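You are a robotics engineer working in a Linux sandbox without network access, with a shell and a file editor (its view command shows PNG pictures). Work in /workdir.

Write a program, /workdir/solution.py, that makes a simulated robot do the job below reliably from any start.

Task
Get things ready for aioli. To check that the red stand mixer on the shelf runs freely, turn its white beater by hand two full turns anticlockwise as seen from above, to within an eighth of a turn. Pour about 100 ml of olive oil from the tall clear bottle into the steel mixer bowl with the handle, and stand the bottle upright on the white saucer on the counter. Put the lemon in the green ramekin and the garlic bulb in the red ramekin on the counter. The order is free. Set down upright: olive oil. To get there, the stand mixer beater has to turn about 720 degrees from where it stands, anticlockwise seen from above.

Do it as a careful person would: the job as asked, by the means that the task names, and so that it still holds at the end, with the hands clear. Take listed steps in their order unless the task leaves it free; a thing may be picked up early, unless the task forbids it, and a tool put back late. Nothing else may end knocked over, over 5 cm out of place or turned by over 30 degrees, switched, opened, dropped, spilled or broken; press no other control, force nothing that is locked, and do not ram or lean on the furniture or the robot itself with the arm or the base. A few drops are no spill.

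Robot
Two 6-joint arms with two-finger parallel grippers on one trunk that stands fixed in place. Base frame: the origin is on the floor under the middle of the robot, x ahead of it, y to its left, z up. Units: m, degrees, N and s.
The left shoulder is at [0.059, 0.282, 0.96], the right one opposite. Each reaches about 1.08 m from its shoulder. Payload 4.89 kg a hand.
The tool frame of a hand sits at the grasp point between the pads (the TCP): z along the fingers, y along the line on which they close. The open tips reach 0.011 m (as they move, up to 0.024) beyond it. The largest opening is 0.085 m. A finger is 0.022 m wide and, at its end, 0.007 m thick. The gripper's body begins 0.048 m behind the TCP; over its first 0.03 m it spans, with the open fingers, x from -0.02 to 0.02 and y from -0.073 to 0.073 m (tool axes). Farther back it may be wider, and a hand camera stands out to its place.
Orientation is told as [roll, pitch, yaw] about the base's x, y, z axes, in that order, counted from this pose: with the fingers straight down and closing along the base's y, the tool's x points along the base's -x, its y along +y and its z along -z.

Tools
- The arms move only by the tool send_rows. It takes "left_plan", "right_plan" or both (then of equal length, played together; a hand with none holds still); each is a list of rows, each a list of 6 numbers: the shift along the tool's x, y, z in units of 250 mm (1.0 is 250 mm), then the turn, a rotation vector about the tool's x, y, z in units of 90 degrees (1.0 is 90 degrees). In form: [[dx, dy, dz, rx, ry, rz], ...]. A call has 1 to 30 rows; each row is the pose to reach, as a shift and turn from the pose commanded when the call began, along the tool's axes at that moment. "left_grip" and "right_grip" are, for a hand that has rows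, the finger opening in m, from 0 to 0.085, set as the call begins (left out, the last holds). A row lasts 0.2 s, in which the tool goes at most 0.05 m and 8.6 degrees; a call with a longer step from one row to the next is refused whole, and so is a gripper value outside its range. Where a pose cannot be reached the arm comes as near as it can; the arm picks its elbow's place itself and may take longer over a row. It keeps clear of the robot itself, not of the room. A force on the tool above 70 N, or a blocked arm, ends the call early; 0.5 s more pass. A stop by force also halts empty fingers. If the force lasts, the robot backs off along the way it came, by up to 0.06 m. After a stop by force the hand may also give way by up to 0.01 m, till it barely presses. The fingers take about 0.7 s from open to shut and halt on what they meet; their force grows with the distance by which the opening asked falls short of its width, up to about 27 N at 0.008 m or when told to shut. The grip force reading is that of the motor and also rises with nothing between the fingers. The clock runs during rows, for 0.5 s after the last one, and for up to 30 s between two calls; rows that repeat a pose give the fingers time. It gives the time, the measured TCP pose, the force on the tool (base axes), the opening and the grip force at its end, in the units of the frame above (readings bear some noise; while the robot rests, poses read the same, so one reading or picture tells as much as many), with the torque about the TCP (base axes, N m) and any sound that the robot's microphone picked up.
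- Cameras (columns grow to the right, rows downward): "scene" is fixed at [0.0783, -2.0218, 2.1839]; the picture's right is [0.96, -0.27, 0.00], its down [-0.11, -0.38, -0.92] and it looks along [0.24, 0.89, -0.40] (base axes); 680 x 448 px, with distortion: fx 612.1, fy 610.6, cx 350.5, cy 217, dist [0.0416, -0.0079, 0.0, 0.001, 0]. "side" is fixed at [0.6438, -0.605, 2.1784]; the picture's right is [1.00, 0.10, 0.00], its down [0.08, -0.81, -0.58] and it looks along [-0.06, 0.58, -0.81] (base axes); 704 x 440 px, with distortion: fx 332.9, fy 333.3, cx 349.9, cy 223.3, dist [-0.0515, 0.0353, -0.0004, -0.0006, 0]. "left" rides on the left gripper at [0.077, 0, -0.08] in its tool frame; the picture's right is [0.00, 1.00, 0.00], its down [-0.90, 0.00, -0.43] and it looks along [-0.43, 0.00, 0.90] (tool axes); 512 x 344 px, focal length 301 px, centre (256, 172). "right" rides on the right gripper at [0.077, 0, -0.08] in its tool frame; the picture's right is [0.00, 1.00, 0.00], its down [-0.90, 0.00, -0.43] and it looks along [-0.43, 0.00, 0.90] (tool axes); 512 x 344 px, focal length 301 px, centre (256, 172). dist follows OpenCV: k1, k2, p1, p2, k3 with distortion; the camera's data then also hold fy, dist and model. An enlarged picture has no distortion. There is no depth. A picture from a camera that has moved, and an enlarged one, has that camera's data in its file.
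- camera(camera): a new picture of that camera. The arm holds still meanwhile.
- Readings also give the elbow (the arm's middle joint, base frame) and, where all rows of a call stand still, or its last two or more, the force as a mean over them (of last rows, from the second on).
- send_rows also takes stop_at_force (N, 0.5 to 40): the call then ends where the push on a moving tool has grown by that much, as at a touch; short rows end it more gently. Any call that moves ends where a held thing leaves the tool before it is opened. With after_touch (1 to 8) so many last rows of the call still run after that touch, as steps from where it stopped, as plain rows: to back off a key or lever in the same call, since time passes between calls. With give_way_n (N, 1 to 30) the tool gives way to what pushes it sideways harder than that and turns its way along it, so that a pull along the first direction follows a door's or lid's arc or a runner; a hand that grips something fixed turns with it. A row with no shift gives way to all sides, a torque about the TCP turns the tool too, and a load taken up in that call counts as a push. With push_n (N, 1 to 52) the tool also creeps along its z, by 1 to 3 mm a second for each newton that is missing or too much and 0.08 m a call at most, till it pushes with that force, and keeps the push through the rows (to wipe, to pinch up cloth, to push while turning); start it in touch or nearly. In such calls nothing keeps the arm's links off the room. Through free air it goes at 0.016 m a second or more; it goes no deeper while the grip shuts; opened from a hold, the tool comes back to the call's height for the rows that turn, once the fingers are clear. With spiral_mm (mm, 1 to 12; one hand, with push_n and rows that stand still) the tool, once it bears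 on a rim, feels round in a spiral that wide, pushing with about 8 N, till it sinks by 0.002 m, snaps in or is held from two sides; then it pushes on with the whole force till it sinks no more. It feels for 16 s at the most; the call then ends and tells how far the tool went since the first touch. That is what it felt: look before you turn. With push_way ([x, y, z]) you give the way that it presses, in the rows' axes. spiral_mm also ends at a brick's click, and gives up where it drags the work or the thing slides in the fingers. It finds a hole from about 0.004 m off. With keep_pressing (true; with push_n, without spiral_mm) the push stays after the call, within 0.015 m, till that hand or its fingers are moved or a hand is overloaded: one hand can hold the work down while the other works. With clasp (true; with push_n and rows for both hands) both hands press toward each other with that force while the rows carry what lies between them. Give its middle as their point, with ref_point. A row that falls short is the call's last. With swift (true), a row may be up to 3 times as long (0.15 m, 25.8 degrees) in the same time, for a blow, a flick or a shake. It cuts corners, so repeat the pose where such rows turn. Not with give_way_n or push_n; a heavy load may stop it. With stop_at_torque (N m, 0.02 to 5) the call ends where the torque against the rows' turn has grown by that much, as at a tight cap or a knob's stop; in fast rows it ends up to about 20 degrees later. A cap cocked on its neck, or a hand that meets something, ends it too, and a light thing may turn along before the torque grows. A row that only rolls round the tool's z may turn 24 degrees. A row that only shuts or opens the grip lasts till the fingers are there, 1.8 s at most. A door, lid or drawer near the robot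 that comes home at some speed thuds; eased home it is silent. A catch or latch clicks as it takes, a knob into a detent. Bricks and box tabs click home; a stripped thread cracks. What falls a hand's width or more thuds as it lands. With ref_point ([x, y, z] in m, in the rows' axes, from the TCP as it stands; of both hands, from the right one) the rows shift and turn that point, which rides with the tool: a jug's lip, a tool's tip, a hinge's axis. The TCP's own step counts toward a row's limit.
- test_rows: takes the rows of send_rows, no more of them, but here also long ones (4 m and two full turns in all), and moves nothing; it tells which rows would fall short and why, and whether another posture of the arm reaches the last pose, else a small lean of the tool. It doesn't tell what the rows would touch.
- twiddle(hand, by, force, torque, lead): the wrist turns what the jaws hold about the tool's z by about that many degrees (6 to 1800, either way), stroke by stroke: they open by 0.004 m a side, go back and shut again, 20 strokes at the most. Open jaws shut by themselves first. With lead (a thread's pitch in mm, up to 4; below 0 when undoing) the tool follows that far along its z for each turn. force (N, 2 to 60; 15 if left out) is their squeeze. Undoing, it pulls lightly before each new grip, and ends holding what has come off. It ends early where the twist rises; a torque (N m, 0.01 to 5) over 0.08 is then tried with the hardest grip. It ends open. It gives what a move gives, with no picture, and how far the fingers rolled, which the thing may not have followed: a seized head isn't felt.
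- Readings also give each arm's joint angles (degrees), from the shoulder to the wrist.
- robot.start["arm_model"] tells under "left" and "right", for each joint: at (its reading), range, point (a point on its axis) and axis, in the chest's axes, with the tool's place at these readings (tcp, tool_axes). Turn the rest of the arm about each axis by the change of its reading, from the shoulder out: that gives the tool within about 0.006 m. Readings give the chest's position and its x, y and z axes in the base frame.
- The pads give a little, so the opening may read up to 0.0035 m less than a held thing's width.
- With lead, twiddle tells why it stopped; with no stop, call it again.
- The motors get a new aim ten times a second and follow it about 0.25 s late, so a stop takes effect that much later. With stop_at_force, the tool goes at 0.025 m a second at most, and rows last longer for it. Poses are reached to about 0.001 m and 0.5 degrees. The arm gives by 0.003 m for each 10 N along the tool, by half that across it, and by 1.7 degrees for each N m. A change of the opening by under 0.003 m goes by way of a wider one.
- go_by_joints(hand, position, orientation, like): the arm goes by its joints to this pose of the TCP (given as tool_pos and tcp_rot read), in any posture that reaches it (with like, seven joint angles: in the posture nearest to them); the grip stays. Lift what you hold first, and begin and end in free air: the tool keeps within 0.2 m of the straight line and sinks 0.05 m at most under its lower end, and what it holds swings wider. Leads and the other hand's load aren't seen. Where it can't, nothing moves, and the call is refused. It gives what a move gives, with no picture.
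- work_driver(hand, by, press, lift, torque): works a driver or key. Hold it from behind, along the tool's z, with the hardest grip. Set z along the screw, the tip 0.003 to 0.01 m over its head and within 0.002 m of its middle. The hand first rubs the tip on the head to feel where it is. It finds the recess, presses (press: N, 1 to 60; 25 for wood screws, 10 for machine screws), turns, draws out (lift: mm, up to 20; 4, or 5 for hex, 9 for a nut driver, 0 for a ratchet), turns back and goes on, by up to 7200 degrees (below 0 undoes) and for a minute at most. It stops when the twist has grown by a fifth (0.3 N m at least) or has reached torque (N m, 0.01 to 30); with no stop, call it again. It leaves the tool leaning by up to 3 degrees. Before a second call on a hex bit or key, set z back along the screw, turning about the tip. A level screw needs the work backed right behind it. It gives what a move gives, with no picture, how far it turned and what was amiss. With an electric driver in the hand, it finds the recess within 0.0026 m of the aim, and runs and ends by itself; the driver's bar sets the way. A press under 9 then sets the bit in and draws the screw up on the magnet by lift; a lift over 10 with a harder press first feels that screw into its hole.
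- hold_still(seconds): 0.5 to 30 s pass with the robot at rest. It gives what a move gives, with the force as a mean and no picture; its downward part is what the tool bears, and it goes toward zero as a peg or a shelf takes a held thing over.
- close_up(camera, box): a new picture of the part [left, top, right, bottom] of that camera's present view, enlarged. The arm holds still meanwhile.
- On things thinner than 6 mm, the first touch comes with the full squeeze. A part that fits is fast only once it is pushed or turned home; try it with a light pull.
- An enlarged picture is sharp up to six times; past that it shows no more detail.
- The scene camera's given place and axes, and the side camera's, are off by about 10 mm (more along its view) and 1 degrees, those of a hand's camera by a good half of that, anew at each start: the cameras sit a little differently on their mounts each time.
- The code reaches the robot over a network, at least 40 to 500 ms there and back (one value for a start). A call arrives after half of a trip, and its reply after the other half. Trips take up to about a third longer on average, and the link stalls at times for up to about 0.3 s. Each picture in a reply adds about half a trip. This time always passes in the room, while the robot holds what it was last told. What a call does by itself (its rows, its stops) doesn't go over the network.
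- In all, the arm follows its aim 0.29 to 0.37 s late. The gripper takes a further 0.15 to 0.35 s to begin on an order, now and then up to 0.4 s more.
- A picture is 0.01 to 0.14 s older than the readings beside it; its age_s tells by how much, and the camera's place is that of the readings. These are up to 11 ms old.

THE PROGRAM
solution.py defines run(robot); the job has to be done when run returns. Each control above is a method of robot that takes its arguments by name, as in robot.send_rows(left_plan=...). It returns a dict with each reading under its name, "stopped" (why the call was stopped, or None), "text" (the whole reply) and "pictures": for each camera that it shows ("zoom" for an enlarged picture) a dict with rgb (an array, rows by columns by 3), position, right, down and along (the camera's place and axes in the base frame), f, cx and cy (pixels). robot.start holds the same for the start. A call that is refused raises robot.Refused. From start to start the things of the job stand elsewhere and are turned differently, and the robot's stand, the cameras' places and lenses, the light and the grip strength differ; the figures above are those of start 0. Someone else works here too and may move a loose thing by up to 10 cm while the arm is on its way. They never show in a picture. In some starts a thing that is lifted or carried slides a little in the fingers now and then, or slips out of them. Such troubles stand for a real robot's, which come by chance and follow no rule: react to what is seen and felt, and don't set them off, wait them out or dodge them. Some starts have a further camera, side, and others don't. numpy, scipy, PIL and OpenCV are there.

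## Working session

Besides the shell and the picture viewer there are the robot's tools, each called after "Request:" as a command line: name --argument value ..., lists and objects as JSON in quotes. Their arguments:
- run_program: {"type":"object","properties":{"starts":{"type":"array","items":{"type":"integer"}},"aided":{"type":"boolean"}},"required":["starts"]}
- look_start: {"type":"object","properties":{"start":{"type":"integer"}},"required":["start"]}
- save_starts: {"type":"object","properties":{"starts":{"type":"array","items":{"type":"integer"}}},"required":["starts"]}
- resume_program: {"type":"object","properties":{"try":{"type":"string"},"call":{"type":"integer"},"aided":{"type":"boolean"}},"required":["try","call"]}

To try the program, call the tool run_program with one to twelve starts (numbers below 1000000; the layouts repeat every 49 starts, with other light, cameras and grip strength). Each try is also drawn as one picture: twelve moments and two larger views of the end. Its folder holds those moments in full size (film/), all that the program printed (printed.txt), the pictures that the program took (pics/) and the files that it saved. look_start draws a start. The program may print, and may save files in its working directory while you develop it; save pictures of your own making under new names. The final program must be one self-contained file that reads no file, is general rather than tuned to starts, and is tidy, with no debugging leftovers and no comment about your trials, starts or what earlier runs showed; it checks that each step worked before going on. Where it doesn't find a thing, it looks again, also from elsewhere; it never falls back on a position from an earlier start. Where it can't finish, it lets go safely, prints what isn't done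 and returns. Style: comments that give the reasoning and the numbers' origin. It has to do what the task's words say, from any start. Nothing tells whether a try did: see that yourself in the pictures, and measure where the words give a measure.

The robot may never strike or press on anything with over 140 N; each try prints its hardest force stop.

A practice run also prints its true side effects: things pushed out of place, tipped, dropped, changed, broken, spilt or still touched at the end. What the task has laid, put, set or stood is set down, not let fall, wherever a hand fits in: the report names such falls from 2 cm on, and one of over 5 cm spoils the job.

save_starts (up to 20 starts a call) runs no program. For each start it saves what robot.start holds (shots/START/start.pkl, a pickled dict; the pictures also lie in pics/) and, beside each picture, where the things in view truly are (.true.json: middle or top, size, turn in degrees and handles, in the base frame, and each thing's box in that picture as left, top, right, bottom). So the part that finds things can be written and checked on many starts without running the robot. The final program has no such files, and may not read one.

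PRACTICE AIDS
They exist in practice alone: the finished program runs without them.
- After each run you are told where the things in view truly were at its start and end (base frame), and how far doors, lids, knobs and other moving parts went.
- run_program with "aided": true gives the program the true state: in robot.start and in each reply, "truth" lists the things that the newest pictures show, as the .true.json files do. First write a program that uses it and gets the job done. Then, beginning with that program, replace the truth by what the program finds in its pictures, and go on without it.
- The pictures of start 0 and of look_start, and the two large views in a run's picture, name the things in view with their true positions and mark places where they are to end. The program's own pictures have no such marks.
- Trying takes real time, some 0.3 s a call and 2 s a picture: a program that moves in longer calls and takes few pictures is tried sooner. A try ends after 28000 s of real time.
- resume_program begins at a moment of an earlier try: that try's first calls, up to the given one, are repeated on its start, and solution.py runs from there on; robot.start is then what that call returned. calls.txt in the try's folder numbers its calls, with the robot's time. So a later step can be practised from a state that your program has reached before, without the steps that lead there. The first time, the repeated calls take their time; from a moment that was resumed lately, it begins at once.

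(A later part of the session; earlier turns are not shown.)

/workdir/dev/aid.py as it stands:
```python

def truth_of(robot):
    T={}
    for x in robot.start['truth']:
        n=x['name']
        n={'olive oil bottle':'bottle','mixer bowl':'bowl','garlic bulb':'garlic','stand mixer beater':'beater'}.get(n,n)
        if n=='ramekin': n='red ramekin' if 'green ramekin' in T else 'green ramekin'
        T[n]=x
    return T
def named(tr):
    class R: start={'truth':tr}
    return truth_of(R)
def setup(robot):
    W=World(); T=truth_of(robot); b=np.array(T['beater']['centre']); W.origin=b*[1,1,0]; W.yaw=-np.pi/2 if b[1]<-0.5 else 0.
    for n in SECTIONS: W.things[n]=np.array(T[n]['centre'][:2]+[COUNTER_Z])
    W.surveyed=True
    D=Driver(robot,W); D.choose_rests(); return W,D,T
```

```bash
cd /workdir; sed -n 1,360p dev/parts/p4_job.py
```

```text
# -------------------------------------------------------------------------------- the job
# For each thing: the height of its middle, the radius of a ball around it, and the likeness from which
# on it counts as found (between that of a clear view and that of the best look-alike in the kitchen).
SIGHTS = {"saucer": (0.89, 0.09, 0.55), "lemon": (0.898, 0.045, 0.5), "green ramekin": (0.91, 0.05, 0.5),
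          "red ramekin": (0.91, 0.05, 0.5), "bowl": (0.98, 0.11, 0.55), "garlic": (0.893, 0.035, 0.66),
          "bottle": (1.0, 0.1, 0.62)}
MOVED = 0.12  # someone may move a thing by 0.1 m
UNMOVED = 0.012  # two looks at a thing agree better than this
FRUIT_WAIST = {"lemon": 0.0285, "garlic": 0.021}  # height over the counter at which the pads meet it
# A lemon is crushed by about 30 N, and weighs 1 N. Each 3 mm less of opening (the least change that
# the fingers make directly) add some 8 N, so steps up to the first force over this stay well between.
FRUIT_SQUEEZE, SQUEEZE_STEP = 7.0, 0.0031
FRUIT_AHEAD = 0.005  # of the TCP: the tips then reach 13 mm past its widest part
HOVER, OVER_CUP = 0.09, 0.06  # how far from a grip, and from letting go, the last picture is taken
IN_CUP = {"lemon": YELLOW, "garlic": [(4.2, 0.0, -0.3), (6, 0.15, 0.02)]}  # white is duller down there
LEMON_SLOPE = rad(55)  # tipped so far, it is 67 mm across, and the ramekin 81 mm inside

BEATER_RADIUS = WING[:, 0].max()
BEATER_PUSH_Z = 1.553  # a fingertip (22 mm tall) at this height meets the top wire all along
STROKE_END = rad(316)
TIP_WIDTH = 0.016  # of the two shut fingers

GRIP_HEIGHT = 0.085  # over the bottle's foot: on its straight part, near its centre of mass
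LIFT = 0.07  # before and after carrying: its foot clears the saucer even if it has slid down by 0.04 m
PITCHES, LEAST_PITCH = rad([22, 29]), rad(12)  # of the fingers on it; below the least, the hand meets the counter
OIL_WEIGHT = 0.00091 * 9.81  # N per ml
OIL_WANTED = 100
SAFE_TILT = rad(55)  # the oil begins to run at about 95 degrees
POUR_TILT = rad(110)  # past 104 degrees the bottle's shoulder drains, however little is left
FLOW, FLOW_DOUBT = 3.8, 0.6  # ml/s through the spout at that tilt, by weight
TIPPING_TIME = 1.5  # s of full flow that tipping in and out again is worth
WEIGHT_NOISE = 0.16  # N, of the mean force over one second
# The spout's height at each tilt: as low as lets the bottle's shoulder clear the bowl's rim.
SPOUT_Z = (rad([55, 75, 95, 115]), [1.21, 1.14, 1.085, 1.055])


def stroke_path(angles):
    """Where the fingertips' middle goes (ahead, aside of the axis) to bring a wing to these angles.

    The angles count anticlockwise from the fingers' direction. Up to 180 degrees the side of the
    finger sweeps the wing's outer wire along; from there on its end pushes the wing away, first
    with its right corner and past 270 degrees with its left one.
    """
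    wing = np.stack([np.cos(angles), np.sin(angles)], -1)
    behind = WIRE_RADIUS * np.stack([np.sin(angles), -np.cos(angles)], -1)
    sweep = BEATER_RADIUS * wing + [0.014, WIRE_RADIUS + TIP_WIDTH / 2]
    corner = np.interp(angles, rad([255, 285]), [TIP_WIDTH / 2, -TIP_WIDTH / 2])
    radius = np.interp(angles, rad([255, 285]), [0.038, 0.029])
    push = radius[:, None] * wing + behind + corner[:, None] * [0, 1]
    return np.where((angles <= np.pi)[:, None], sweep, push)


def bottle_axes(heading, pitch, lean=(0.0, 0.0)):
    """Tool axes that hold the bottle from the side, camera below, the fingers pitched down.

    lean tilts the bottle's top by an angle that is split into ahead and to the left.
    """
    tipped = Rotation.from_rotvec(np.reshape(np.asarray(lean) @ [[0, 1, 0], [-1, 0, 0]], (-1, 3))).as_matrix()
    upright = tool_axes(np.array([0.0, 1.0, 0.0]), np.array([np.cos(pitch), 0, -np.sin(pitch)]))
    return turn(UP, heading) @ tipped.reshape(np.shape(lean)[:-1] + (3, 3)) @ upright


def side_grip(foot, heading):
    """The TCP on a standing bottle."""
    return foot + GRIP_HEIGHT * UP - SHORT_OF_AXIS * level(heading)


def bottle_poses(states, pitch):
    """TCP and tool axes for states of the held bottle: (x, y, z, heading, lean ahead, lean left)."""
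    return states[..., :3], bottle_axes(states[..., 3], pitch, states[..., 4:])


def bottle_state(p, axes, pitch):
    """The state of the held bottle for a TCP and tool axes."""
    whole = axes @ bottle_axes(0.0, pitch).T
    heading = np.arctan2(whole[1, 0] - whole[0, 1], whole[0, 0] + whole[1, 1])
    x, y, _ = Rotation.from_matrix(turn(UP, -heading) @ whole).as_rotvec()
    return np.array([*p, heading, y, -x])


def bottle_balls(pitch):
    """The held bottle as balls in the tool frame."""
    heights = np.array([0.03, 0.065, 0.1, 0.135, 0.17, 0.205, 0.245, 0.275, 0.3])
    radii = [0.04, 0.037, 0.037, 0.032, 0.025, 0.017, 0.019, 0.008, 0.008]
    return np.column_stack([np.outer(heights - GRIP_HEIGHT, UP) @ bottle_axes(0.0, pitch), radii])


def pour_states(bowl, heading, swing, short, tilt):
    """States with the spout over the bowl, short of its middle, tilted swing to the heading's left."""
    heading, swing, short, tilt = np.broadcast_arrays(heading, swing, short, tilt)
    toward = level(heading + swing)
    spout = bowl * [1, 1, 0] - short[..., None] * toward + np.interp(tilt, *SPOUT_Z)[..., None] * UP
    along = np.sin(tilt)[..., None] * toward + np.cos(tilt)[..., None] * UP
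    return np.concatenate([spout - (BOTTLE_HEIGHT - GRIP_HEIGHT) * along,
                           heading[..., None], tilt[..., None] * level(swing)[..., :2]], -1)


def merit(gap, q, enough):
    """How good a run of poses (first axis) is: its least gap, up to enough, less its strain."""
    return np.minimum(gap.min(0), enough) - 0.02 * strain(q).max(0)


class Cook:
    """The steps of the job."""

    def __init__(self, robot):
        self.robot = robot
        self.world = World()
        self.arms = Driver(robot, self.world)
        self.finger_views = {hand: [] for hand in HANDS}
        self.lemon_heading = 0.0
        self.turned = None  # the beater's angle in the room, counted on through the turns
        self.beater_goal = None
        self.held = None  # (hand, name, TCP, tool axes) of the last grip, until it lets go
        self.pitch = 0.0  # of the fingers on the bottle
        self.weighings, self.flow, self.run_time = [], FLOW, 0.0

    # ------------------------------------------------------------------------- looking
    def picture(self, hand, reply=None):
        """A hand camera's view. The first ones with open fingers also tell how the camera is mounted."""
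        view = View((reply or self.arms.insist("camera", camera=hand))["pictures"][hand], self.world, hand)
        views = self.finger_views[hand]
        if len(views) < 6 and self.arms.width(hand) > OPEN - 0.001:
            views.append(view)
            if len(views) % 2 == 0:
                self.world.mounts[hand] = find_mount(views)
                for earlier in views:
                    earlier.mount(self.world.mounts[hand])
        return view

    def look(self, target, size, distance, elevation, hands, skip=(), unlike=()):
        """Bring a hand's camera to a good place and take a picture of the target; None if there is no such place."""
        options = {hand: self.arms.viewpoint(hand, target, size, distance, elevation, skip, unlike) for hand in hands}
        for hand in sorted((h for h in hands if np.isfinite(options[h][0])), key=lambda h: options[h][0]):
            with contextlib.suppress(NoWay):
                if self.world.load[other(hand)] is None:
                    self.arms.park(other(hand))
                self.arms.go(hand, options[hand][1])
                return self.picture(hand)
        return None

    def look_at(self, name, hands, earlier=(), wider=0.0):
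        height, size, _ = SIGHTS[name]
        target, unlike = self.world.things[name] * [1, 1, 0] + height * UP, [view.eye for view in earlier]
        # The fingers leave some 17 degrees free around the aim, which sets the least distance.
        nearest = min(max(0.22, 3.6 * (size + wider)), 0.5)
        elevation = (20, 60) if name == "bottle" else (45, 90)
        return (self.look(target, size, (nearest, nearest + 0.14), elevation, hands, (name,), unlike)
                or self.look(target, size, (nearest, 0.8), (15, 90), hands, (name,), unlike))

    def counter(self, step):
        """A grid of places on the part of the counter that an arm may reach."""
        u, v = np.meshgrid(np.arange(-0.4, 0.25, step), np.arange(-1.05, 0.29, step))
        return self.world.to_base(np.stack([u, v, 0 * u + COUNTER_Z], -1))

    def survey(self, hands, views=(), most=9):
        """Add pictures to these until every part of the counter is in two of them."""
        views, cells = list(views), self.counter(0.04) + 0.03 * UP
        untried = np.ones(cells.shape[:2])
        for _ in range(most):
            count = np.zeros(untried.shape, int)
            for view in views:
                count += view.project(cells)[1] & (np.linalg.norm(cells - view.eye, axis=-1) < 0.8)
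            lacking = ndimage.gaussian_filter(np.choose(np.minimum(count, 2), [1.0, 0.3, 0.0]), 2.5, mode="constant")
            best = np.unravel_index(np.argmax(lacking * untried), untried.shape)
            if lacking[best] < 0.17:
                break
            untried[np.linalg.norm(cells - cells[best], axis=-1) < 0.1] = 0
            view = self.look(cells[best], 0.1, (0.42, 0.6), (50, 90), hands)
            views += [view] if view else []
        return views

    def search(self, name, views, places):
        """(likeness, place and heading) of a thing, among the places that nothing else takes up."""
        places = places.reshape(-1, 3)
        vacant = self.world.distance(places + 0.02 * UP, (name, "counter", "unknown")) > 0.008
        return find_thing(name, views, places[vacant]) if views and vacant.any() else (-1.0, np.append(places[0], 0))

    def record(self, name, at):
        self.world.things[name] = at[:3]
        if name == "lemon":
            self.lemon_heading = at[3]

    def recognise(self, name, views, within=np.inf):
        """Whether these pictures show the thing within so far of its last place; if so, note the new one."""
        last = self.world.things[name]
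        near, at = find_thing(name, views, around(last, 0.01))
        # Most likely it has stayed, so a poorer likeness will do there.
        near += 0.12 * (np.linalg.norm(at[:3] - last) < UNMOVED)
        best, at = max((near, at), self.search(name, views, around(last, MOVED)), key=lambda found: found[0])
        found = best > SIGHTS[name][2] and np.linalg.norm(at[:3] - last) < within
        if found:
            self.record(name, at)
        return found

    def locate(self, name, *hands):
        """Look for a thing where it was, then from farther off and other sides, then all over the counter."""
        views = []
        needed = 2 if name == "bottle" else 1  # one picture leaves the distance of clear glass in doubt
        for attempt in range(needed + 2 if name in self.world.things else 0):
            view = self.look_at(name, hands, views, MOVED * (attempt >= needed))
            views += [view] if view else []
            if view and len(views) >= needed and self.recognise(name, views[-2:]):
                break
        else:
            likeness, at = self.search(name, self.survey(hands), self.counter(0.01))
            self.record(name, at)
            if likeness < SIGHTS[name][2]:
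                view = self.look_at(name, hands)
                if not (view and self.recognise(name, [view])):
                    del self.world.things[name]
                    raise Stuck(f"the {name} is nowhere to be seen on the counter")
        self.world.unseen.discard(name)

    def approach(self, name, hand, go):
        """Call go, which plans and goes to a pose close to a thing, until a picture from there shows it in place.

        Returns the planned TCP and axes, the TCP shifted by what that last picture corrects.
        """
        trusted = False
        for _ in range(6):
            planned, heading = self.world.things[name], self.lemon_heading
            p, axes = go()
            if self.recognise(name, [self.picture(hand)], UNMOVED) or trusted:
                if abs(wrap(self.lemon_heading - heading, np.pi)) < rad(15):
                    return p + self.world.things[name] - planned, axes
            else:
                # Either it has been moved, or the hand or its load hides it from here.
                self.locate(name, hand)
                trusted = np.linalg.norm(self.world.things[name] - planned) < UNMOVED
        raise Stuck(f"the {name} does not stay where it is seen")

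    def find_all(self):
        """Find the room, and then the things on the counter."""
        start = self.robot.start
        fixed = [View(picture, self.world) for camera, picture in start["pictures"].items() if camera not in HANDS]
        views = [self.picture(hand, start) for hand in HANDS]
        stand = find_room(fixed + views)
        self.world.stand_at(stand)
        for hand in HANDS:
            self.arms.withdraw(hand)
        # So far the room may be 5 cm off. The arm that is farther from the furniture takes the next
        # pictures alone, which bring that down to 1 cm; the other stays where it is known to be free.
        self.arms.rest = dict(self.world.joints)
        roomy = max(HANDS, key=lambda hand: self.world.distance(np.array(start[hand + "_elbow"]), ("unknown",)))
        for hands, most, doubt in (((roomy,), 3, 0.01), (HANDS, 8, 0.0)):
            views = self.survey(hands, views, most)
            stand = find_room(fixed + views, stand)
            self.world.stand_at(stand)
            self.world.doubt = doubt
            self.arms.choose_rests()
        for hand in HANDS:
            self.world.casts[hand] = find_cast([view for view in views if view.hand == hand], stand)
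        doubtful = []
        for name in SIGHTS:
            likeness, at = self.search(name, views, self.counter(0.01))
            self.record(name, at)
            if likeness < SIGHTS[name][2] or name in self.world.unseen:
                doubtful.append(name)
        for name in doubtful:
            try:
                self.locate(name, *HANDS)
            except Stuck as trouble:
                print(trouble)

    # ---------------------------------------------------------------------- the beater
    def beater_poses(self, heading, tips, drop=0.0):
        """Poses with level, shut fingers whose tips are at (ahead, aside) of the beater's axis."""
        ahead, aside = level(heading), level(heading + np.pi / 2)
        p = (self.world.origin + (BEATER_PUSH_Z - drop) * UP
             + (tips[:, :1] - finger_reach(0)) * ahead + tips[:, 1:] * aside)
        return p, np.broadcast_to(tool_axes(aside, ahead), (len(p), 3, 3))

    def plan_beater(self):
        """The hand and heading that leave the most room all through a stroke."""
        tips = np.vstack([stroke_path(np.linspace(rad(105), STROKE_END, 12)), [(-0.09, 0.07), (-0.09, -0.04)]])
        best = (0.0, None, None)
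        for hand in HANDS:
            for slant in rad(np.arange(-50, 51, 5)):
                heading = self.world.yaw + slant
                q = np.vstack([inverse(hand, *self.beater_poses(heading, tips)),
                               inverse(hand, *self.beater_poses(heading, np.array([[-0.16, 0]]), 0.04))])
                gap = self.arms.gap_alone(hand, q, ("beater",), 0.0)
                score = merit(gap, q, 0.03) + 0.1 * np.minimum(gap, 0.04).mean() - 0.002 * abs(slant)
                if gap.min() > 0.004 and score > best[0]:
                    best = score, hand, heading
        if best[1] is None:
            raise Stuck("neither arm reaches the beater")
        return best[1:]

    def find_beater(self, hand):
        """Set the room's origin under the beater's axis, from two pictures taken from different sides."""
        views = []
        for _ in range(5):
            view = self.look(self.world.origin + 1.51 * UP, 0.06, (0.26, 0.36), (-10, 15), (hand,), ("beater",),
                             [view.eye for view in views])
            views += [view] if view else []
            if len(views) >= 2:
                likeness, at = find_thing("beater", views[-2:], around(self.world.origin, 0.05))
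                if likeness > 0.55:
                    self.world.origin = at[:3]
                    return
        raise Stuck("the beater is not to be seen")

    def read_beater(self, hand):
        """The heading of the beater's frame in the room, up to half turns."""
        for _ in range(3):
            likeness, at = find_thing("beater", [self.picture(hand)], self.world.origin[None])
            if likeness > 0.5:
                return at[3] - self.world.yaw
        raise Stuck("the beater's angle cannot be read")

    def turn_beater(self):
        """Push the beater round with a fingertip, half a turn a stroke, and read its angle after each."""
        self.find_beater(self.plan_beater()[0])
        hand, heading = self.plan_beater()
        self.arms.park(other(hand))
        self.arms.grip(hand, 0.0)
        (watch,), (axes,) = self.beater_poses(heading, np.array([[-0.16, 0]]), 0.04)
        self.arms.go(hand, inverse(hand, watch, axes))
        for _ in range(14):
            seen = self.read_beater(hand)
            # The frame looks the same every half turn; a stroke ends far nearer than that to its aim.
            self.turned = seen if self.turned is None else self.turned + wrap(seen - self.turned, np.pi)
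            if self.beater_goal is None:
                self.beater_goal = self.turned + 4 * np.pi
            missing = self.beater_goal - self.turned
            if abs(missing) < rad(10):
                self.arms.grip(hand, OPEN)
                return f"the beater has turned {720 - np.degrees(missing):.0f} degrees"
            self.stroke(hand, heading, missing)
            self.arms.line(hand, watch, axes)
        raise Stuck("the beater does not follow the finger")

    def stroke(self, hand, heading, missing):
        """One push on the nearer wing, by at most the missing angle; mirrored if that is below 0."""
        way = np.sign(missing)
        wing = wrap(way * (self.turned + self.world.yaw - heading) - rad(208), np.pi) + rad(208)
        end = min(STROKE_END, wing + abs(missing))
        angles = np.linspace(wing - rad(15), end, 300)
        tips = stroke_path(angles)
        if wing < np.pi:  # come in well to the side of the wire
            tips[:, 1] += 0.012 * np.clip(1 - (angles - angles[0]) / rad(20), 0, 1)
        ends = np.array([(-0.085, tips[0, 1]), (-0.085, tips[-1, 1])])
        (before, after), _ = self.beater_poses(heading, ends * [1, way])
        p, axes = self.beater_poses(heading, tips * [1, way])
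        self.arms.line(hand, before, axes[0])
        # The beater takes under 2 N; much more means that the finger is on something else.
        stopped = self.arms.line(hand, p[0], stop_at_force=10) or self.arms.follow(hand, p, axes, stop_at_force=10)
        if stopped:
            at = (self.arms.pose(hand)[0] - self.world.origin) @ level(heading + np.pi / 2)
            after = self.beater_poses(heading, np.array([[-0.085, at]]))[0][0]
            end = max(wing, angles[np.argmin(np.linalg.norm(p - self.arms.pose(hand)[0], axis=1))])
        self.turned += way * (end - wing)
        self.arms.line(hand, after, pace=0.5)

    # ---------------------------------------------------------------- lemon and garlic
    def plan_pick(self, hand, fruit, slant):
        """(merit, TCP, axes) of the best grip across the fruit, tilted by about the slant."""
```

```bash
cd /workdir; sed -n 360,734p dev/parts/p4_job.py
```

```text
        """(merit, TCP, axes) of the best grip across the fruit, tilted by about the slant."""
        closing = (self.lemon_heading + rad([82, 90, 98, -82, -90, -98]) if fruit == "lemon"
                   else rad(np.arange(0, 360, 15)))
        closing, tilt, lean = mesh(closing, rad(np.arange(-60, 61, 10)), rad([-12, 0, 12]))
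        y = level(closing)
        axes = turn(level(closing - np.pi / 2), lean) @ turn(y, tilt) @ tool_axes(y, -UP)
        p = self.world.things[fruit] + FRUIT_WAIST[fruit] * UP - FRUIT_AHEAD * axes[..., 2]
        way = np.concatenate([p - np.linspace(0, HOVER, 5)[:, None, None] * axes[..., 2], [p + HOVER * UP]])
        q = inverse(hand, way, np.broadcast_to(axes, way.shape + (3,)))
        # The tips come near the counter in any grip, so the things around count apart from it.
        gap = self.arms.gap_alone(hand, q, (fruit,), OPEN, None)
        around = self.arms.gap_alone(hand, q, (fruit, "counter"), OPEN, None)
        score = merit(np.where(gap < 0.002, -1, around), q, 0.03) - 0.008 * np.abs(tilt - slant) - 0.03 * np.abs(lean)
        if fruit == "lemon":
            score -= 0.03 * np.abs(np.cos(closing - self.lemon_heading))
        score -= 0.001 * np.nan_to_num(np.linalg.norm((q[-2] - self.world.joints[hand]) * JOINT_WEIGHT, axis=1))
        best = np.argmax(score)
        return score[best], p[best], axes[best]

    def plan_place(self, hand, fruit, cup, picked):
        """(merit, TCP, axes) that bring the fruit, picked with those axes, lowest into the ramekin."""
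        closing, tilt = mesh(rad(np.arange(0, 360, 15)), rad(np.arange(-60, 61, 7.5)))
        y = level(closing)
        axes = turn(y, tilt) @ tool_axes(y, -UP)
        slope = np.arccos(np.clip(axes[:, 2] @ picked[2], -1, 1))  # how far the fruit is tipped
        # Beside the fruit there is no room in the ramekin for the fingers to open: they would jam
        # in it and lift it. So their lowest corner stays just over its rim.
        corner = finger_reach(FRUIT_SIZE[fruit][1]) * np.cos(tilt) + 0.011 * np.abs(np.sin(tilt))
        p = self.world.things[cup] - FRUIT_AHEAD * axes[..., 2]
        p[:, 2] = RAMEKIN_RIM_Z + 0.001 + corner
        way = p + np.linspace(0, OVER_CUP, 3)[:, None, None] * UP
        q = inverse(hand, way, np.broadcast_to(axes, way.shape + (3,)))
        around = self.arms.gap_alone(hand, q, (fruit, cup, "counter"), OPEN, None)
        rim = self.arms.gap_alone(hand, q[0], (fruit,), OPEN, None)
        score = merit(np.where(rim < 0, -1, around), q, 0.025) - 0.01 * np.abs(tilt)
        # The lemon is longer than the ramekin is wide: it only goes in end first.
        score -= 0.03 * np.maximum(LEMON_SLOPE - slope, 0) if fruit == "lemon" else 0.002 * slope
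        # With the camera's side of the hand turned up, the fruit hides the ramekin below it.
        score -= 0.004 * np.maximum(axes[:, 2, 0], 0)
        score -= 0.001 * np.nan_to_num(np.linalg.norm((q[-1] - self.world.joints[hand]) * JOINT_WEIGHT, axis=1))
        best = np.argmax(score)
        return score[best], p[best], axes[best]

    def holds(self, hand, name):
        """Whether the fingers press on something as wide as that thing."""
        return self.arms.squeeze(hand) > 2 and (0.059 if name == "bottle" else 0.04) < self.arms.width(hand) < 0.074

    def take(self, hand, name, p, load):
        """Go the last centimetres to a thing and grip it: the bottle hard, a fruit gently. Whether it is held."""
        axes, before = self.arms.commanded[hand][1], self.arms.commanded[hand][0]
        if not self.arms.line(hand, p, stop_at_force=2.5 if name == "bottle" else 5):
            for opening in [0.0] if name == "bottle" else np.arange(FRUIT_SIZE[name][1] + 0.001, 0.04, -SQUEEZE_STEP):
                self.arms.grip(hand, opening)
                if self.arms.squeeze(hand) > FRUIT_SQUEEZE:
                    break
        if not self.holds(hand, name):
            self.arms.grip(hand, OPEN)
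            self.arms.line(hand, before, pace=0.3)
            return False
        self.held, self.world.load[hand] = (hand, name, p, axes), load
        del self.world.things[name]
        return True

    def release(self, hand, at):
        """Open the fingers, and note where the thing is left."""
        self.arms.grip(hand, OPEN)
        self.world.things[self.held[1]] = at
        self.held, self.world.load[hand] = None, None

    def check_hold(self):
        if not self.holds(*self.held[:2]):
            raise Stuck(f"the {self.held[1]} has slipped in the fingers")

    def pick(self, hand, fruit, slant):
        def hover():
            score, p, axes = self.plan_pick(hand, fruit, slant)
            if score < -0.03:
                raise Stuck(f"there is no room to grip the {fruit}")
            self.arms.go(hand, inverse(hand, p - HOVER * axes[:, 2], axes))
            return p, axes

        p, axes = self.approach(fruit, hand, hover)
        self.arms.line(hand, p - 0.06 * axes[:, 2], pace=0.5)
        if not self.take(hand, fruit, p, np.array([(0, 0, FRUIT_AHEAD, FRUIT_SIZE[fruit][0] / 2)])):
            raise Stuck(f"the fingers have missed the {fruit}")
        self.arms.shift(hand, HOVER * UP, pace=0.4)
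        self.check_hold()

    def place(self, hand, fruit, cup):
        """Lower the fruit into the ramekin as far as the fingers go, and let go."""
        def hover():
            score, p, axes = self.plan_place(hand, fruit, cup, self.held[3])
            if score < -0.06:
                raise Stuck(f"the {cup} is out of reach")
            self.arms.go(hand, inverse(hand, p + OVER_CUP * UP, axes), pace=0.6)
            self.check_hold()
            return p, axes

        p, _ = self.approach(cup, hand, hover)
        self.arms.line(hand, p + 0.04 * UP, pace=0.4)
        if self.arms.line(hand, p, stop_at_force=3) and self.arms.pose(hand)[0][2] > p[2] + 0.012:
            self.arms.line(hand, p + OVER_CUP * UP, pace=0.4)
            raise Stuck(f"the {fruit} has met the rim of the {cup}")
        self.release(hand, self.world.things[cup] + (RAMEKIN_FLOOR_Z - COUNTER_Z) * UP)
        self.arms.line(hand, p + OVER_CUP * UP, pace=0.4)

    def lies_in(self, fruit, cup, hand):
        """Whether a picture from above shows the fruit's colour in the middle of the ramekin."""
        views = []
        for _ in range(3):
            view = self.look(self.world.things[cup] + 0.04 * UP, 0.05, (0.2, 0.36), (50, 90), (hand,), (cup, fruit),
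                             [view.eye for view in views]) or self.look_at(cup, (hand,), views)
            if view:
                views.append(view)
                self.recognise(cup, [view], 0.03)
                pixels, _ = view.project(around(self.world.things[cup] + 0.045 * UP, 0.02))
                if sample(view.share(IN_CUP[fruit]), pixels).mean() > 0.35:
                    return True
        return False

    def put_in(self, fruit, cup):
        def worth(option):
            score, _, axes = self.plan_pick(option[0], fruit, option[1])
            return score + self.plan_place(option[0], fruit, cup, axes)[0]

        for name in sorted(self.world.unseen | ({fruit, cup} - set(self.world.things))):
            self.locate(name, *HANDS)
        slants = [-LEMON_SLOPE / 2, LEMON_SLOPE / 2] if fruit == "lemon" else [0.0]
        hand, slant = max(((h, s) for h in HANDS for s in slants), key=worth)
        self.locate(cup, hand)
        self.locate(fruit, hand)
        hand, slant = max(((h, s) for h in HANDS for s in slants), key=worth)
        self.arms.park(other(hand))
        self.pick(hand, fruit, slant)
        self.place(hand, fruit, cup)
        if not self.lies_in(fruit, cup, hand):
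            self.world.things[fruit] = self.world.things[cup]
            raise Stuck(f"the {fruit} is not to be seen in the {cup}")
        return f"the {fruit} is in the {cup}"

    # ------------------------------------------------------------------------- the oil
    def plan_side_grip(self, hand, pitch, foot, near=None):
        """(merit, heading) for coming level to the bottle, or leaving it, where its foot is."""
        heading = rad(np.arange(-180, 180, 5))
        p = foot + GRIP_HEIGHT * UP
        way = np.concatenate([p - np.linspace(0, HOVER, 4)[:, None, None] * level(heading),
                              [p + LIFT * UP + 0 * level(heading)]])
        q = inverse(hand, way, np.broadcast_to(bottle_axes(heading, pitch), way.shape + (3,)))
        gap = self.arms.gap_alone(hand, q, ("bottle",), OPEN, None)
        # The bottle's upper part must clear the arm and the room, held as well as from the hover.
        for i, back in ((0, 0.0), (3, HOVER)):
            neck = bottle_balls(pitch)[3:] + np.append(back * bottle_axes(0.0, pitch)[0], 0)
            gap[i] = self.arms.gap_alone(hand, q[i], ("bottle",), OPEN, neck)
        # With the last two joints near their middles, the way to and from the pouring is free.
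        score = merit(gap, q, 0.035) - 0.003 * np.nan_to_num(np.abs(q[0, :, 4] - np.pi / 2) + np.abs(q[0, :, 5]))
        if near is not None:
            score -= 0.003 * np.abs(wrap(heading - near))
        return score.max(), heading[np.argmax(score)]

    def plan_pour(self, hand, pitch, near):
        """(merit, heading, swing, short) for pouring, if possible near a given heading.

        The hand rolls about its heading (a swing of 90 degrees), so that the pads bear the bottle
        flat on. Any skew from that turns a part of the 0.4 N m of the tilted bottle onto the pads'
        friction, which holds 0.1 to 0.2 N m; beyond that, it swings in the fingers.
        """
        heading, side, skew, short = mesh(rad(np.arange(-180, 180, 5)), [1, -1], rad([-10, -5, 0, 5, 10]),
                                          [0.005, 0.025])
        swing = side * np.pi / 2 + skew
        states = pour_states(self.world.things["bowl"], heading, swing, short, SPOUT_Z[0][:, None])
        q = inverse(hand, *bottle_poses(states, pitch))
        gap = self.arms.gap_alone(hand, q, ("bottle",), 0.069, bottle_balls(pitch))
        score = merit(gap, q, 0.03) - 0.06 * np.abs(skew) - 0.2 * short - 0.005 * np.abs(wrap(heading - near))
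        best = np.argmax(score)
        return score[best], heading[best], swing[best], short[best]

    def saucer_floor(self):
        return self.world.things["saucer"] + (SAUCER_FLOOR_Z - COUNTER_Z) * UP

    def carry(self, hand, goal):
        """Take the bottle to a state, never tilted so far that it runs."""
        start = bottle_state(*self.arms.commanded[hand], self.pitch)
        goal = np.concatenate([goal[:3], [start[3] + wrap(goal[3] - start[3])], goal[4:]])
        # On the way it may lean by up to 35 degrees, which takes the wrist round its straight position.
        low = np.append(np.minimum(start, goal)[:4] - [0.25, 0.25, 0, 1], rad([-25, -25]))
        high = np.append(np.maximum(start, goal)[:4] + [0.25, 0.25, 0.2, 1], rad([25, 25]))
        self.arms.travel(hand, start, goal, lambda states: inverse(hand, *bottle_poses(states, self.pitch)),
                         lambda: self.arms.rng.uniform(low, high), np.array([1, 1, 1, 0.3, 0.3, 0.3]), 0.5)

    def heading(self, hand):
        return bottle_state(*self.arms.commanded[hand], self.pitch)[3]

    def stays(self, name, hand):
        """Whether a thing is still in its place. The bottle fills this hand's picture, so the other looks."""
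        planned = self.world.things[name]
        self.check_hold()
        self.locate(name, other(hand))
        self.arms.park(other(hand))
        self.check_hold()
        return np.linalg.norm(self.world.things[name] - planned) < UNMOVED

    def weigh(self, hand, seconds, running=False):
        """Add a weighing of the bottle to the record, and work out the flow from all of them."""
        # While the oil runs there is no time to repeat a weighing; the clock then carries on alone.
        reply = (self.arms.call if running else self.arms.insist)("hold_still", seconds=seconds)
        self.check_hold()
        if not reply:
            return
        weight = -reply[hand + "_mean force"][2]
        # The oil that should be poured weighs 0.9 N, the whole bottle some 6 N.
        if weight < (self.weighings[0][1] - 2.5 if self.weighings else 3):
            raise Stuck("the bottle rests on something")
        self.weighings.append((self.run_time + running * seconds / 2, weight, seconds))
        times, weights, lengths = np.array(self.weighings).T
        # Least squares for weight = full weight - flow * time run, with the usual flow as one more row.
        trust = np.append(np.sqrt(lengths) / WEIGHT_NOISE, 1 / FLOW_DOUBT)
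        rows = np.vstack([np.column_stack([np.ones_like(times), -OIL_WEIGHT * times]), [0, 1]])
        self.flow = np.linalg.lstsq(rows * trust[:, None], np.append(weights, FLOW) * trust, rcond=None)[0][1]

    def poured(self):
        return self.flow * self.run_time

    def take_bottle(self, hand):
        def hover():
            foot = self.world.things["bottle"]
            score, heading = self.plan_side_grip(hand, self.pitch, foot)
            if score < -0.005:
                raise Stuck("there is no room to grip the bottle")
            p, axes = side_grip(foot, heading), bottle_axes(heading, self.pitch)
            self.arms.go(hand, inverse(hand, p - HOVER * level(heading), axes))
            return p, axes

        p, _ = self.approach("bottle", hand, hover)
        self.arms.line(hand, p - 0.06 * level(self.heading(hand)), pace=0.4)
        if not self.take(hand, "bottle", p, bottle_balls(self.pitch)):
            raise Stuck("the fingers do not get round the bottle")
        # It is weighed just clear of the counter: half a minute brings the noise down to 3 ml.
        self.arms.shift(hand, 0.025 * UP, pace=0.2)
        self.check_hold()
        self.weigh(hand, 2 if self.weighings else 30)
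        self.arms.line(hand, p + LIFT * UP, pace=0.3)
        self.check_hold()

    def over_bowl(self, hand):
        """Bring the bottle over the bowl, just short of running. Returns a function that tips it to a tilt."""
        def tip(end):
            start = np.linalg.norm(bottle_state(*self.arms.commanded[hand], self.pitch)[4:])
            states = pour_states(self.world.things["bowl"], heading, swing, short, np.linspace(start, end, 200))
            return self.arms.follow(hand, *bottle_poses(states, self.pitch), 0.6)

        for _ in range(4):
            score, heading, swing, short = self.plan_pour(hand, self.pitch, self.heading(hand))
            if score < -0.02:
                raise Stuck("the bowl is out of reach")
            self.carry(hand, pour_states(self.world.things["bowl"], heading, swing, short, SAFE_TILT))
            if self.stays("bowl", hand):
                return tip
        raise Stuck("the bowl does not stay where it is seen")

    def pour(self, hand):
        """Pour by weight: four fifths at first, then what a long weighing finds missing."""
        for aim, settle in ((0.8 * OIL_WANTED, 30), (OIL_WANTED, 15), (OIL_WANTED, 15)):
            if self.poured() > aim - 6:
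                continue
            tip = self.over_bowl(hand)
            try:
                if tip(POUR_TILT):
                    raise Stuck("the bottle has met something over the bowl")
                before, began = self.run_time + TIPPING_TIME, self.arms.readings["clock"]
                while True:
                    self.run_time = before + self.arms.readings["clock"] - began
                    left = aim / max(self.flow, 1.0) - self.run_time
                    if left < 0.5:
                        break
                    self.weigh(hand, min(left, 5), running=True)
            finally:
                tip(SAFE_TILT)
            self.weigh(hand, settle)

    def stand_bottle(self, hand):
        """Lower the bottle onto the saucer until it bears, let go and back out."""
        seen = find_pitch(self.picture(hand), *self.arms.pose(hand))
        # The bottle rights itself from up to 20 degrees as the fingers open, so the hand makes up
        # only for a swing that comes near that, and only as far as the counter lets it.
        if seen < self.pitch - rad(14):
            self.pitch = max(seen, LEAST_PITCH)
            self.world.load[hand] = bottle_balls(self.pitch)
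        for _ in range(4):
            foot = self.saucer_floor()
            score, heading = self.plan_side_grip(hand, self.pitch, foot, self.heading(hand))
            if score < -0.005:
                raise Stuck("the saucer is out of reach")
            self.carry(hand, np.array([*(side_grip(foot, heading) + LIFT * UP), heading, 0, 0]))
            if self.stays("saucer", hand):
                break
        else:
            raise Stuck("the saucer does not stay where it is seen")
        if not self.arms.line(hand, side_grip(foot, heading) - 0.03 * UP, stop_at_force=4):
            raise Stuck("the bottle does not touch the saucer")
        self.release(hand, foot)
        self.arms.shift(hand, -HOVER * level(heading), pace=0.3)

    def oil(self):
        def worst(option):
            score, heading = self.plan_side_grip(*option, self.world.things["bottle"])
            return min(score, self.plan_pour(*option, heading)[0],
                       self.plan_side_grip(*option, self.saucer_floor(), heading)[0]) - 0.02 * option[1]

        for name in ("saucer", "bowl", "bottle"):
            self.locate(name, *HANDS)
        if self.poured() < OIL_WANTED - 10 or not self.on_saucer():
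            hand, self.pitch = max(((h, p) for h in HANDS for p in PITCHES), key=worst)
            self.arms.park(other(hand))
            self.take_bottle(hand)
            if self.poured() < OIL_WANTED - 10:
                self.pour(hand)
            self.stand_bottle(hand)
            self.locate("bottle", *HANDS)
        if not self.on_saucer():
            raise Stuck("the bottle does not stand on the saucer")
        if abs(self.poured() - OIL_WANTED) > 20:
            raise Stuck(f"{self.poured():.0f} ml of oil are in the bowl")
        return f"{self.poured():.0f} ml of oil are in the bowl, and the bottle stands on the saucer"

    def on_saucer(self):
        """Whether the bottle's foot lies within the saucer's flat middle."""
        return np.linalg.norm((self.world.things["bottle"] - self.world.things["saucer"])[:2]) < 0.025

    # -------------------------------------------------------------------- after trouble
    def let_go(self):
        """Set down what a hand still has where it came from, and open both hands."""
        if self.held:
            hand, name, p, axes = self.held
            empty = self.arms.squeeze(hand) < 1
            if not empty:
                if np.linalg.norm((self.arms.pose(hand)[0] - p)[:2]) > 0.01:
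                    if name == "bottle":  # higher if it hangs by its neck
                        self.carry(hand, bottle_state(p + LIFT * (2 - self.holds(hand, name)) * UP, axes, self.pitch))
                    else:
                        self.arms.go(hand, inverse(hand, p + HOVER * UP, axes), pace=0.6)
                self.arms.line(hand, p - 0.002 * UP, stop_at_force=3)
            self.release(hand, np.append(self.arms.pose(hand)[0][:2], COUNTER_Z))
            if name == "bottle":  # it may stand between the fingers even if they have lost it
                self.arms.shift(hand, -HOVER * level(self.heading(hand)), stop_at_force=10)
            elif not empty:
                self.arms.line(hand, p - HOVER * axes[:, 2], pace=0.4)
        for hand in HANDS:
            if self.arms.width(hand) < OPEN - 0.001:
                self.arms.park(hand)
                self.arms.grip(hand, OPEN)


def run(robot):
    cook = Cook(robot)
    steps = {"turn the beater": cook.turn_beater,
             "put the lemon in the green ramekin": lambda: cook.put_in("lemon", "green ramekin"),
             "put the garlic in the red ramekin": lambda: cook.put_in("garlic", "red ramekin"),
             "pour the oil and stand the bottle on the saucer": cook.oil}
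    try:
        cook.find_all()
        # A step gets three tries, and a last one after the others.
        for task in [task for task in steps for _ in range(3)] + list(steps):
            if task in steps:
                try:
                    print("Done:", steps[task]())
                    del steps[task]
                except Stuck as trouble:
                    print(f"Trouble while trying to {task}: {trouble}")
                    cook.let_go()
        for hand in HANDS:
            cook.arms.park(hand)
    except Stuck as trouble:
        print("Cannot go on:", trouble)
    for task in steps:
        print("Not done:", task)
```

```bash
cd /workdir; ls -d */ | head -50; ls runs 2>/dev/null | tail -20; ls -d tries/* 2>/dev/null | tail
```

```text
dev/
pics/
runs/
shots/
start0/
024_start23
024_start268
024_start72
025_start121
025_start170
025_start219
025_start23
025_start268
025_start72
026_start177
026_start178
026_start179
026_start180
026_start181
026_start182
026_start183
026_start184
026_start185
026_start186
027_start177
```

```bash
cd /workdir; cat dev/fake.py; cat dev/edit.py
```

```text
"""Kinematic stand-in for the robot, to catch crashes without a run."""
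import sys,json,pickle,numpy as np,os
exec(open('/workdir/solution.py').read()); exec(open('/workdir/dev/aid.py').read())
class Fake:
    class Refused(Exception): pass
    def __init__(s,n):
        s.start=pickle.load(open(f'/workdir/shots/{n}/start.pkl','rb')); s.truth=json.load(open(f'/workdir/shots/{n}/pics/000_scene.true.json'))['things']
        have={(t['name'],tuple(t['centre'])) for t in s.truth}
        for f in('side','left','right'):
            for t in json.load(open(f'/workdir/shots/{n}/pics/000_{f}.true.json'))['things']:
                if (t['name'],tuple(t['centre'])) not in have: s.truth.append(t); have.add((t['name'],tuple(t['centre'])))
        s.start['truth']=s.truth; s.r=dict(s.start,stopped=None); s.T=named(s.truth); s.held={h:None for h in HANDS}; s.n=0
        s.pose={h:(np.array(s.r[h+'_tool_pos']),FINGERS_DOWN.copy()) for h in HANDS}; s.w=6.7
    def send_rows(s,**k):
        for h in HANDS:
            if h+'_plan' in k:
                rows=np.array(k[h+'_plan']); assert 1<=len(rows)<=30; p0,a0=s.pose[h]; pl,al=p0,a0
                for r in rows:
                    p=p0+a0@r[:3]*.25; a=a0@Rotation.from_rotvec(r[3:]*np.pi/2).as_matrix()
                    assert np.linalg.norm(p-pl)<=.05 and Rotation.from_matrix(al.T@a).magnitude()<=rad(8.6),'step'
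                    pl,al=p,a
                    if np.isnan(inverse(h,p,a)[0]): s.n+=1
                s.pose[h]=p,a; s.r['clock']+=.2*len(rows)+.7; q=inverse(h,p,a)
                if not np.isnan(q[0]): s.r[h+'_joint angles']=list(np.insert(np.degrees(q),2,0))
                s.r[h+'_tool_pos']=list(p); s.r[h+'_tcp_rot']=list(Rotation.from_matrix(a@FINGERS_DOWN).as_euler('xyz',degrees=True))
                if s.held[h]: n,off=s.held[h]; s.T[n]['centre']=list(p+a@off)
                if h+'_grip' in k:
                    g=k[h+'_grip']; assert 0<=g<=.085; s.held[h]=None
                    for n,w,d in(('lemon',.055,.02),('garlic',.055,.02),('bottle',.065,.08)):
                        if g<w and np.linalg.norm(p-s.T[n]['centre'])<d: g=w; s.held[h]=n,(s.T[n]['centre']-p)@a
                    s.r[h+'_gripper_width']=g; s.r[h+'_finger_force']=10*bool(s.held[h])
                if k.get('stop_at_force')==4 and s.held[h]: return dict(s.r,stopped='touch')
        s.T['beater']['now']=COOK[0].turned and np.degrees(COOK[0].turned)-90 or 0
        return dict(s.r)
    def hold_still(s,seconds):
        assert .5<=seconds<=30; s.r['clock']+=seconds+.3; return dict(s.r,**{h+'_mean force':[0,0,-(6.7-OIL_WEIGHT*4*COOK[0].run_time)] for h in HANDS})
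    def camera(s,camera):
        p,a=s.pose[camera]; ax=CAMERA_AXES@a.T; s.T['beater']['now']=COOK[0].turned and np.degrees(COOK[0].turned)-90 or 0
        return dict(truth=s.truth,pictures={camera:dict(s.start['pictures'][camera],position=p+a@CAMERA_IN_TOOL,right=ax[0],down=ax[1],along=ax[2])})
COOK=[0]; oi=Cook.__init__
def ni(s,r): oi(s,r); COOK[0]=s
Cook.__init__=ni
def find_pitch(*a): return COOK[0].pitch
def find_mount(v): return np.zeros(6)
def find_room(v,near=None):
    W=World(); b=np.array(f.T['beater']['centre']); W.origin=b*[1,1,0]; W.yaw=-np.pi/2 if b[1]<-0.5 else 0.; return np.array([*W.to_room(np.zeros(3))[:2],-W.yaw])+np.random.normal(0,1,3)*[.022,.022,.02]*(1.3 if near is None else .25)
def find_thing(name,views,places):
    t=f.T[name]; y=rad(t.get('yaw',0))
    if name=='beater': return .8,np.array([*t['centre'][:2],0,COOK[0].world.yaw+rad(90+t['now'])])
    return .8,np.array([*(np.array([*t['centre'][:2],places[0][2]])-(name=='bowl')*0.0185*level(y)),y])
View.share=lambda s,c:np.ones((344,512),'f4')
import time,warnings; warnings.simplefilter('ignore')
FAIL=[]; _fp=find_path
def find_path(*a):
    r=_fp(*a)
    if r is None: FAIL.append('x')
    return r
_tr=Driver.travel
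def tr(s,*a,**k):
    try: _tr(s,*a,**k)
    except NoWay: FAIL.append('NOWAY'); raise
    if FAIL and FAIL[-1]=='x': FAIL.append('ok')
Driver.travel=tr
PL=[]; _pp=Cook.plan_pour
def pp(s,*a):
    r=_pp(s,*a)
    if s.held: PL.append(f'{a[0][0]} {1000*r[0]:.0f} {np.degrees(r[1]):.0f} {np.degrees(r[2]):.0f}')
    return r
Cook.plan_pour=pp
os.makedirs('/tmp/fake',exist_ok=True); os.chdir('/tmp/fake')
for n in sys.argv[1:]:
    f=Fake(n); t0=time.time()
    if os.environ.get('FIRST'):
        try: c=Cook(f); c.find_all(); r=c.world.unseen
        except Stuck as e: r=e
        print(n,r,f.n,round(time.time()-t0),FAIL,flush=True)
    else:
        import io,contextlib; o=io.StringIO()
        with contextlib.redirect_stdout(o): run(f)
        print(n,[l for l in o.getvalue().splitlines() if not l.startswith('Done')],f.n,round(time.time()-t0),FAIL,PL,flush=True); PL.clear()
    FAIL.clear()
def sub(f,pairs):
    s=open(f).read()
    for a,b in pairs:
        if isinstance(a,tuple):
            i=s.index(a[0]); j=s.index(a[1],i) if a[1] else len(s); s=s[:i]+b+s[j:]
        else:
            assert s.count(a)==1,(s.count(a),a); s=s.replace(a,b)
    open(f,'w').write(s)
```

```bash
cd /workdir; ls -la runs/027_start177; echo; tail -30 runs/027_start177/printed.txt; echo; tail -25 runs/027_start177/calls.txt; md5sum solution.py dev/final_a.py; ls -la solution.py dev/parts/*
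```

```text
total 1212
drwxr-xr-x   4 agent agent    4096 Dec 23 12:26 .
drwxr-xr-x 120 agent agent    4096 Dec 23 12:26 ..
-rw-r--r--   1 agent agent      52 Jan  1  1970 calls.txt
drwxr-xr-x   2 agent agent    4096 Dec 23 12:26 film
-rw-r--r--   1 agent agent 1212103 Jan  1  1970 film.png
drwxr-xr-x   2 agent agent    4096 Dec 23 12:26 pics
-rw-r--r--   1 agent agent    1251 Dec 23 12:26 printed.txt
-rw-r--r--   1 agent agent     168 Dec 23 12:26 solution.py

['pictures', 'stopped', 'taken', 'text']
taken
['chest axes', 'chest position', 'clock', 'left_elbow', 'left_finger_force', 'left_ft_torque', 'left_gripper_width', 'left_joint angles', 'left_mean force', 'left_tcp_rot', 'left_tool_pos', 'left_wrist_force', 'pictures', 'right_elbow', 'right_finger_force', 'right_ft_torque', 'right_gripper_width', 'right_joint angles', 'right_mean force', 'right_tcp_rot', 'right_tool_pos', 'right_wrist_force', 'stopped', 'text']
clock: 7.6
left_tool_pos: [0.5129, 0.282, 1.2294]
left_tcp_rot: [0.0, 0.0, 0.0]
left_wrist_force: [0.5, -0.7, -0.3]
left_mean force: [0.32, 0.01, -0.04]
left_ft_torque: [0.01, -0.04, 0.0]
left_gripper_width: 0.0854
left_finger_force: 0.1
left_joint angles: [0.5, -3.8, 0.0, 80.9, 77.1, 90.0, 0.5]
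left_elbow: [0.0349, 0.4129, 1.3828]
right_tool_pos: [0.4607, -0.4753, 1.2494]
right_tcp_rot: [-24.9, -1.9, -25.7]
right_wrist_force: [-0.1, 0.2, -0.1]
right_mean force: [-0.21, -0.12, 0.08]
right_ft_torque: [-0.02, 0.03, -0.01]
right_gripper_width: 0.0851
right_finger_force: 0.1
right_joint angles: [-12.5, -8.1, 0.0, 84.0, 71.6, 114.6, 14.5]
right_elbow: [0.0026, -0.3996, 1.383]
chest position: [-0.0001, 0.0001, 0.9602]
chest axes: [[1.0, 0.0, 0.0], [0.0, 1.0, 0.0], [0.0, 0.0, 1.0]]

1 6.5 s send_rows
2 6.5 s camera
3 7.6 s hold_still
11cc94e5cfda49992110078425d684f0  solution.py
11cc94e5cfda49992110078425d684f0  dev/final_a.py
-rw-r--r-- 1 agent agent 18095 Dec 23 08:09 dev/parts/p1_geometry.py
-rw-r--r-- 1 agent agent 19805 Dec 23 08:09 dev/parts/p2_vision.py
-rw-r--r-- 1 agent agent 12129 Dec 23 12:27 dev/parts/p3_driver.py
-rw-r--r-- 1 agent agent 40368 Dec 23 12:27 dev/parts/p4_job.py
-rw-r--r-- 1 agent agent 88285 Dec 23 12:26 solution.py
```

```bash
cd /workdir; for n in 177 180 185; do echo == $n; tail -22 runs/026_start$n/calls.txt | cut -c1-220; tail -12 runs/026_start$n/printed.txt | cut -c1-200; done
```

```text
== 177
108 286.8 s send_rows
109 290.0 s send_rows
110 290.1 s camera
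111 295.5 s send_rows
112 300.9 s send_rows
113 300.9 s camera
114 302.7 s send_rows
115 305.7 s send_rows
116 308.0 s send_rows
117 309.8 s send_rows
118 340.3 s hold_still
119 342.2 s send_rows
120 349.9 s send_rows
121 352.3 s send_rows
122 358.9 s send_rows
123 359.0 s camera
124 366.0 s send_rows
125 367.9 s send_rows
126 367.9 s camera
127 372.4 s send_rows
128 376.5 s send_rows
129 386.0 s send_rows
  File "solution.py", line 1565, in pour
    self.weigh(hand, min(left, 5), running=True)
    ~~~~~~~~~~^^^^^^^^^^^^^^^^^^^^^^^^^^^^^^^^^^
  File "solution.py", line 1498, in weigh
    weight = -self.arms.note(self.robot.hold_still(seconds=seconds))[hand + "_mean force"][2]
                             ~~~~~~~~~~~~~~~~~~~~~^^^^^^^^^^^^^^^^^
           ~~~~~~~~~~~~^^
Refused: the controller broke the call off; the robot may have moved
== 180
116 361.5 s send_rows
117 366.9 s send_rows
118 367.2 s camera
119 372.0 s send_rows
120 372.3 s camera
121 379.4 s send_rows
122 379.7 s camera
123 388.1 s send_rows
124 389.8 s send_rows
125 390.1 s camera
126 392.3 s send_rows
127 395.7 s send_rows
128 398.5 s send_rows
129 400.7 s send_rows
130 431.5 s hold_still
131 433.6 s send_rows
132 439.1 s send_rows
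133 444.0 s send_rows
134 444.4 s camera
135 449.5 s send_rows
136 453.8 s send_rows
137 464.1 s send_rows
  File "solution.py", line 1565, in pour
    self.weigh(hand, min(left, 5), running=True)
    ~~~~~~~~~~^^^^^^^^^^^^^^^^^^^^^^^^^^^^^^^^^^
  File "solution.py", line 1498, in weigh
    weight = -self.arms.note(self.robot.hold_still(seconds=seconds))[hand + "_mean force"][2]
                             ~~~~~~~~~~~~~~~~~~~~~^^^^^^^^^^^^^^^^^
           ~~~~~~~~~~~~^^
Refused: the controller broke the call off; the robot may have moved
== 185
159 578.0 s send_rows
160 578.2 s camera
161 582.4 s send_rows
162 586.9 s send_rows
163 590.2 s hold_still
164 594.5 s send_rows
165 610.3 s hold_still
166 610.6 s camera
167 617.1 s send_rows
168 620.5 s send_rows
169 620.8 s camera
170 624.4 s send_rows
171 628.3 s send_rows
172 631.0 s send_rows
173 634.0 s send_rows
174 638.7 s send_rows
175 641.4 s send_rows
176 641.7 s camera
177 645.1 s send_rows
178 647.8 s send_rows
179 648.1 s camera
180 651.6 s send_rows
Done: the beater has turned 724 degrees
Done: the lemon is in the green ramekin
Done: the garlic is in the red ramekin
Trouble while trying to pour the oil and stand the bottle on the saucer: the bottle rests on something
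Done: 105 ml of oil are in the bowl, and the bottle stands on the saucer
```

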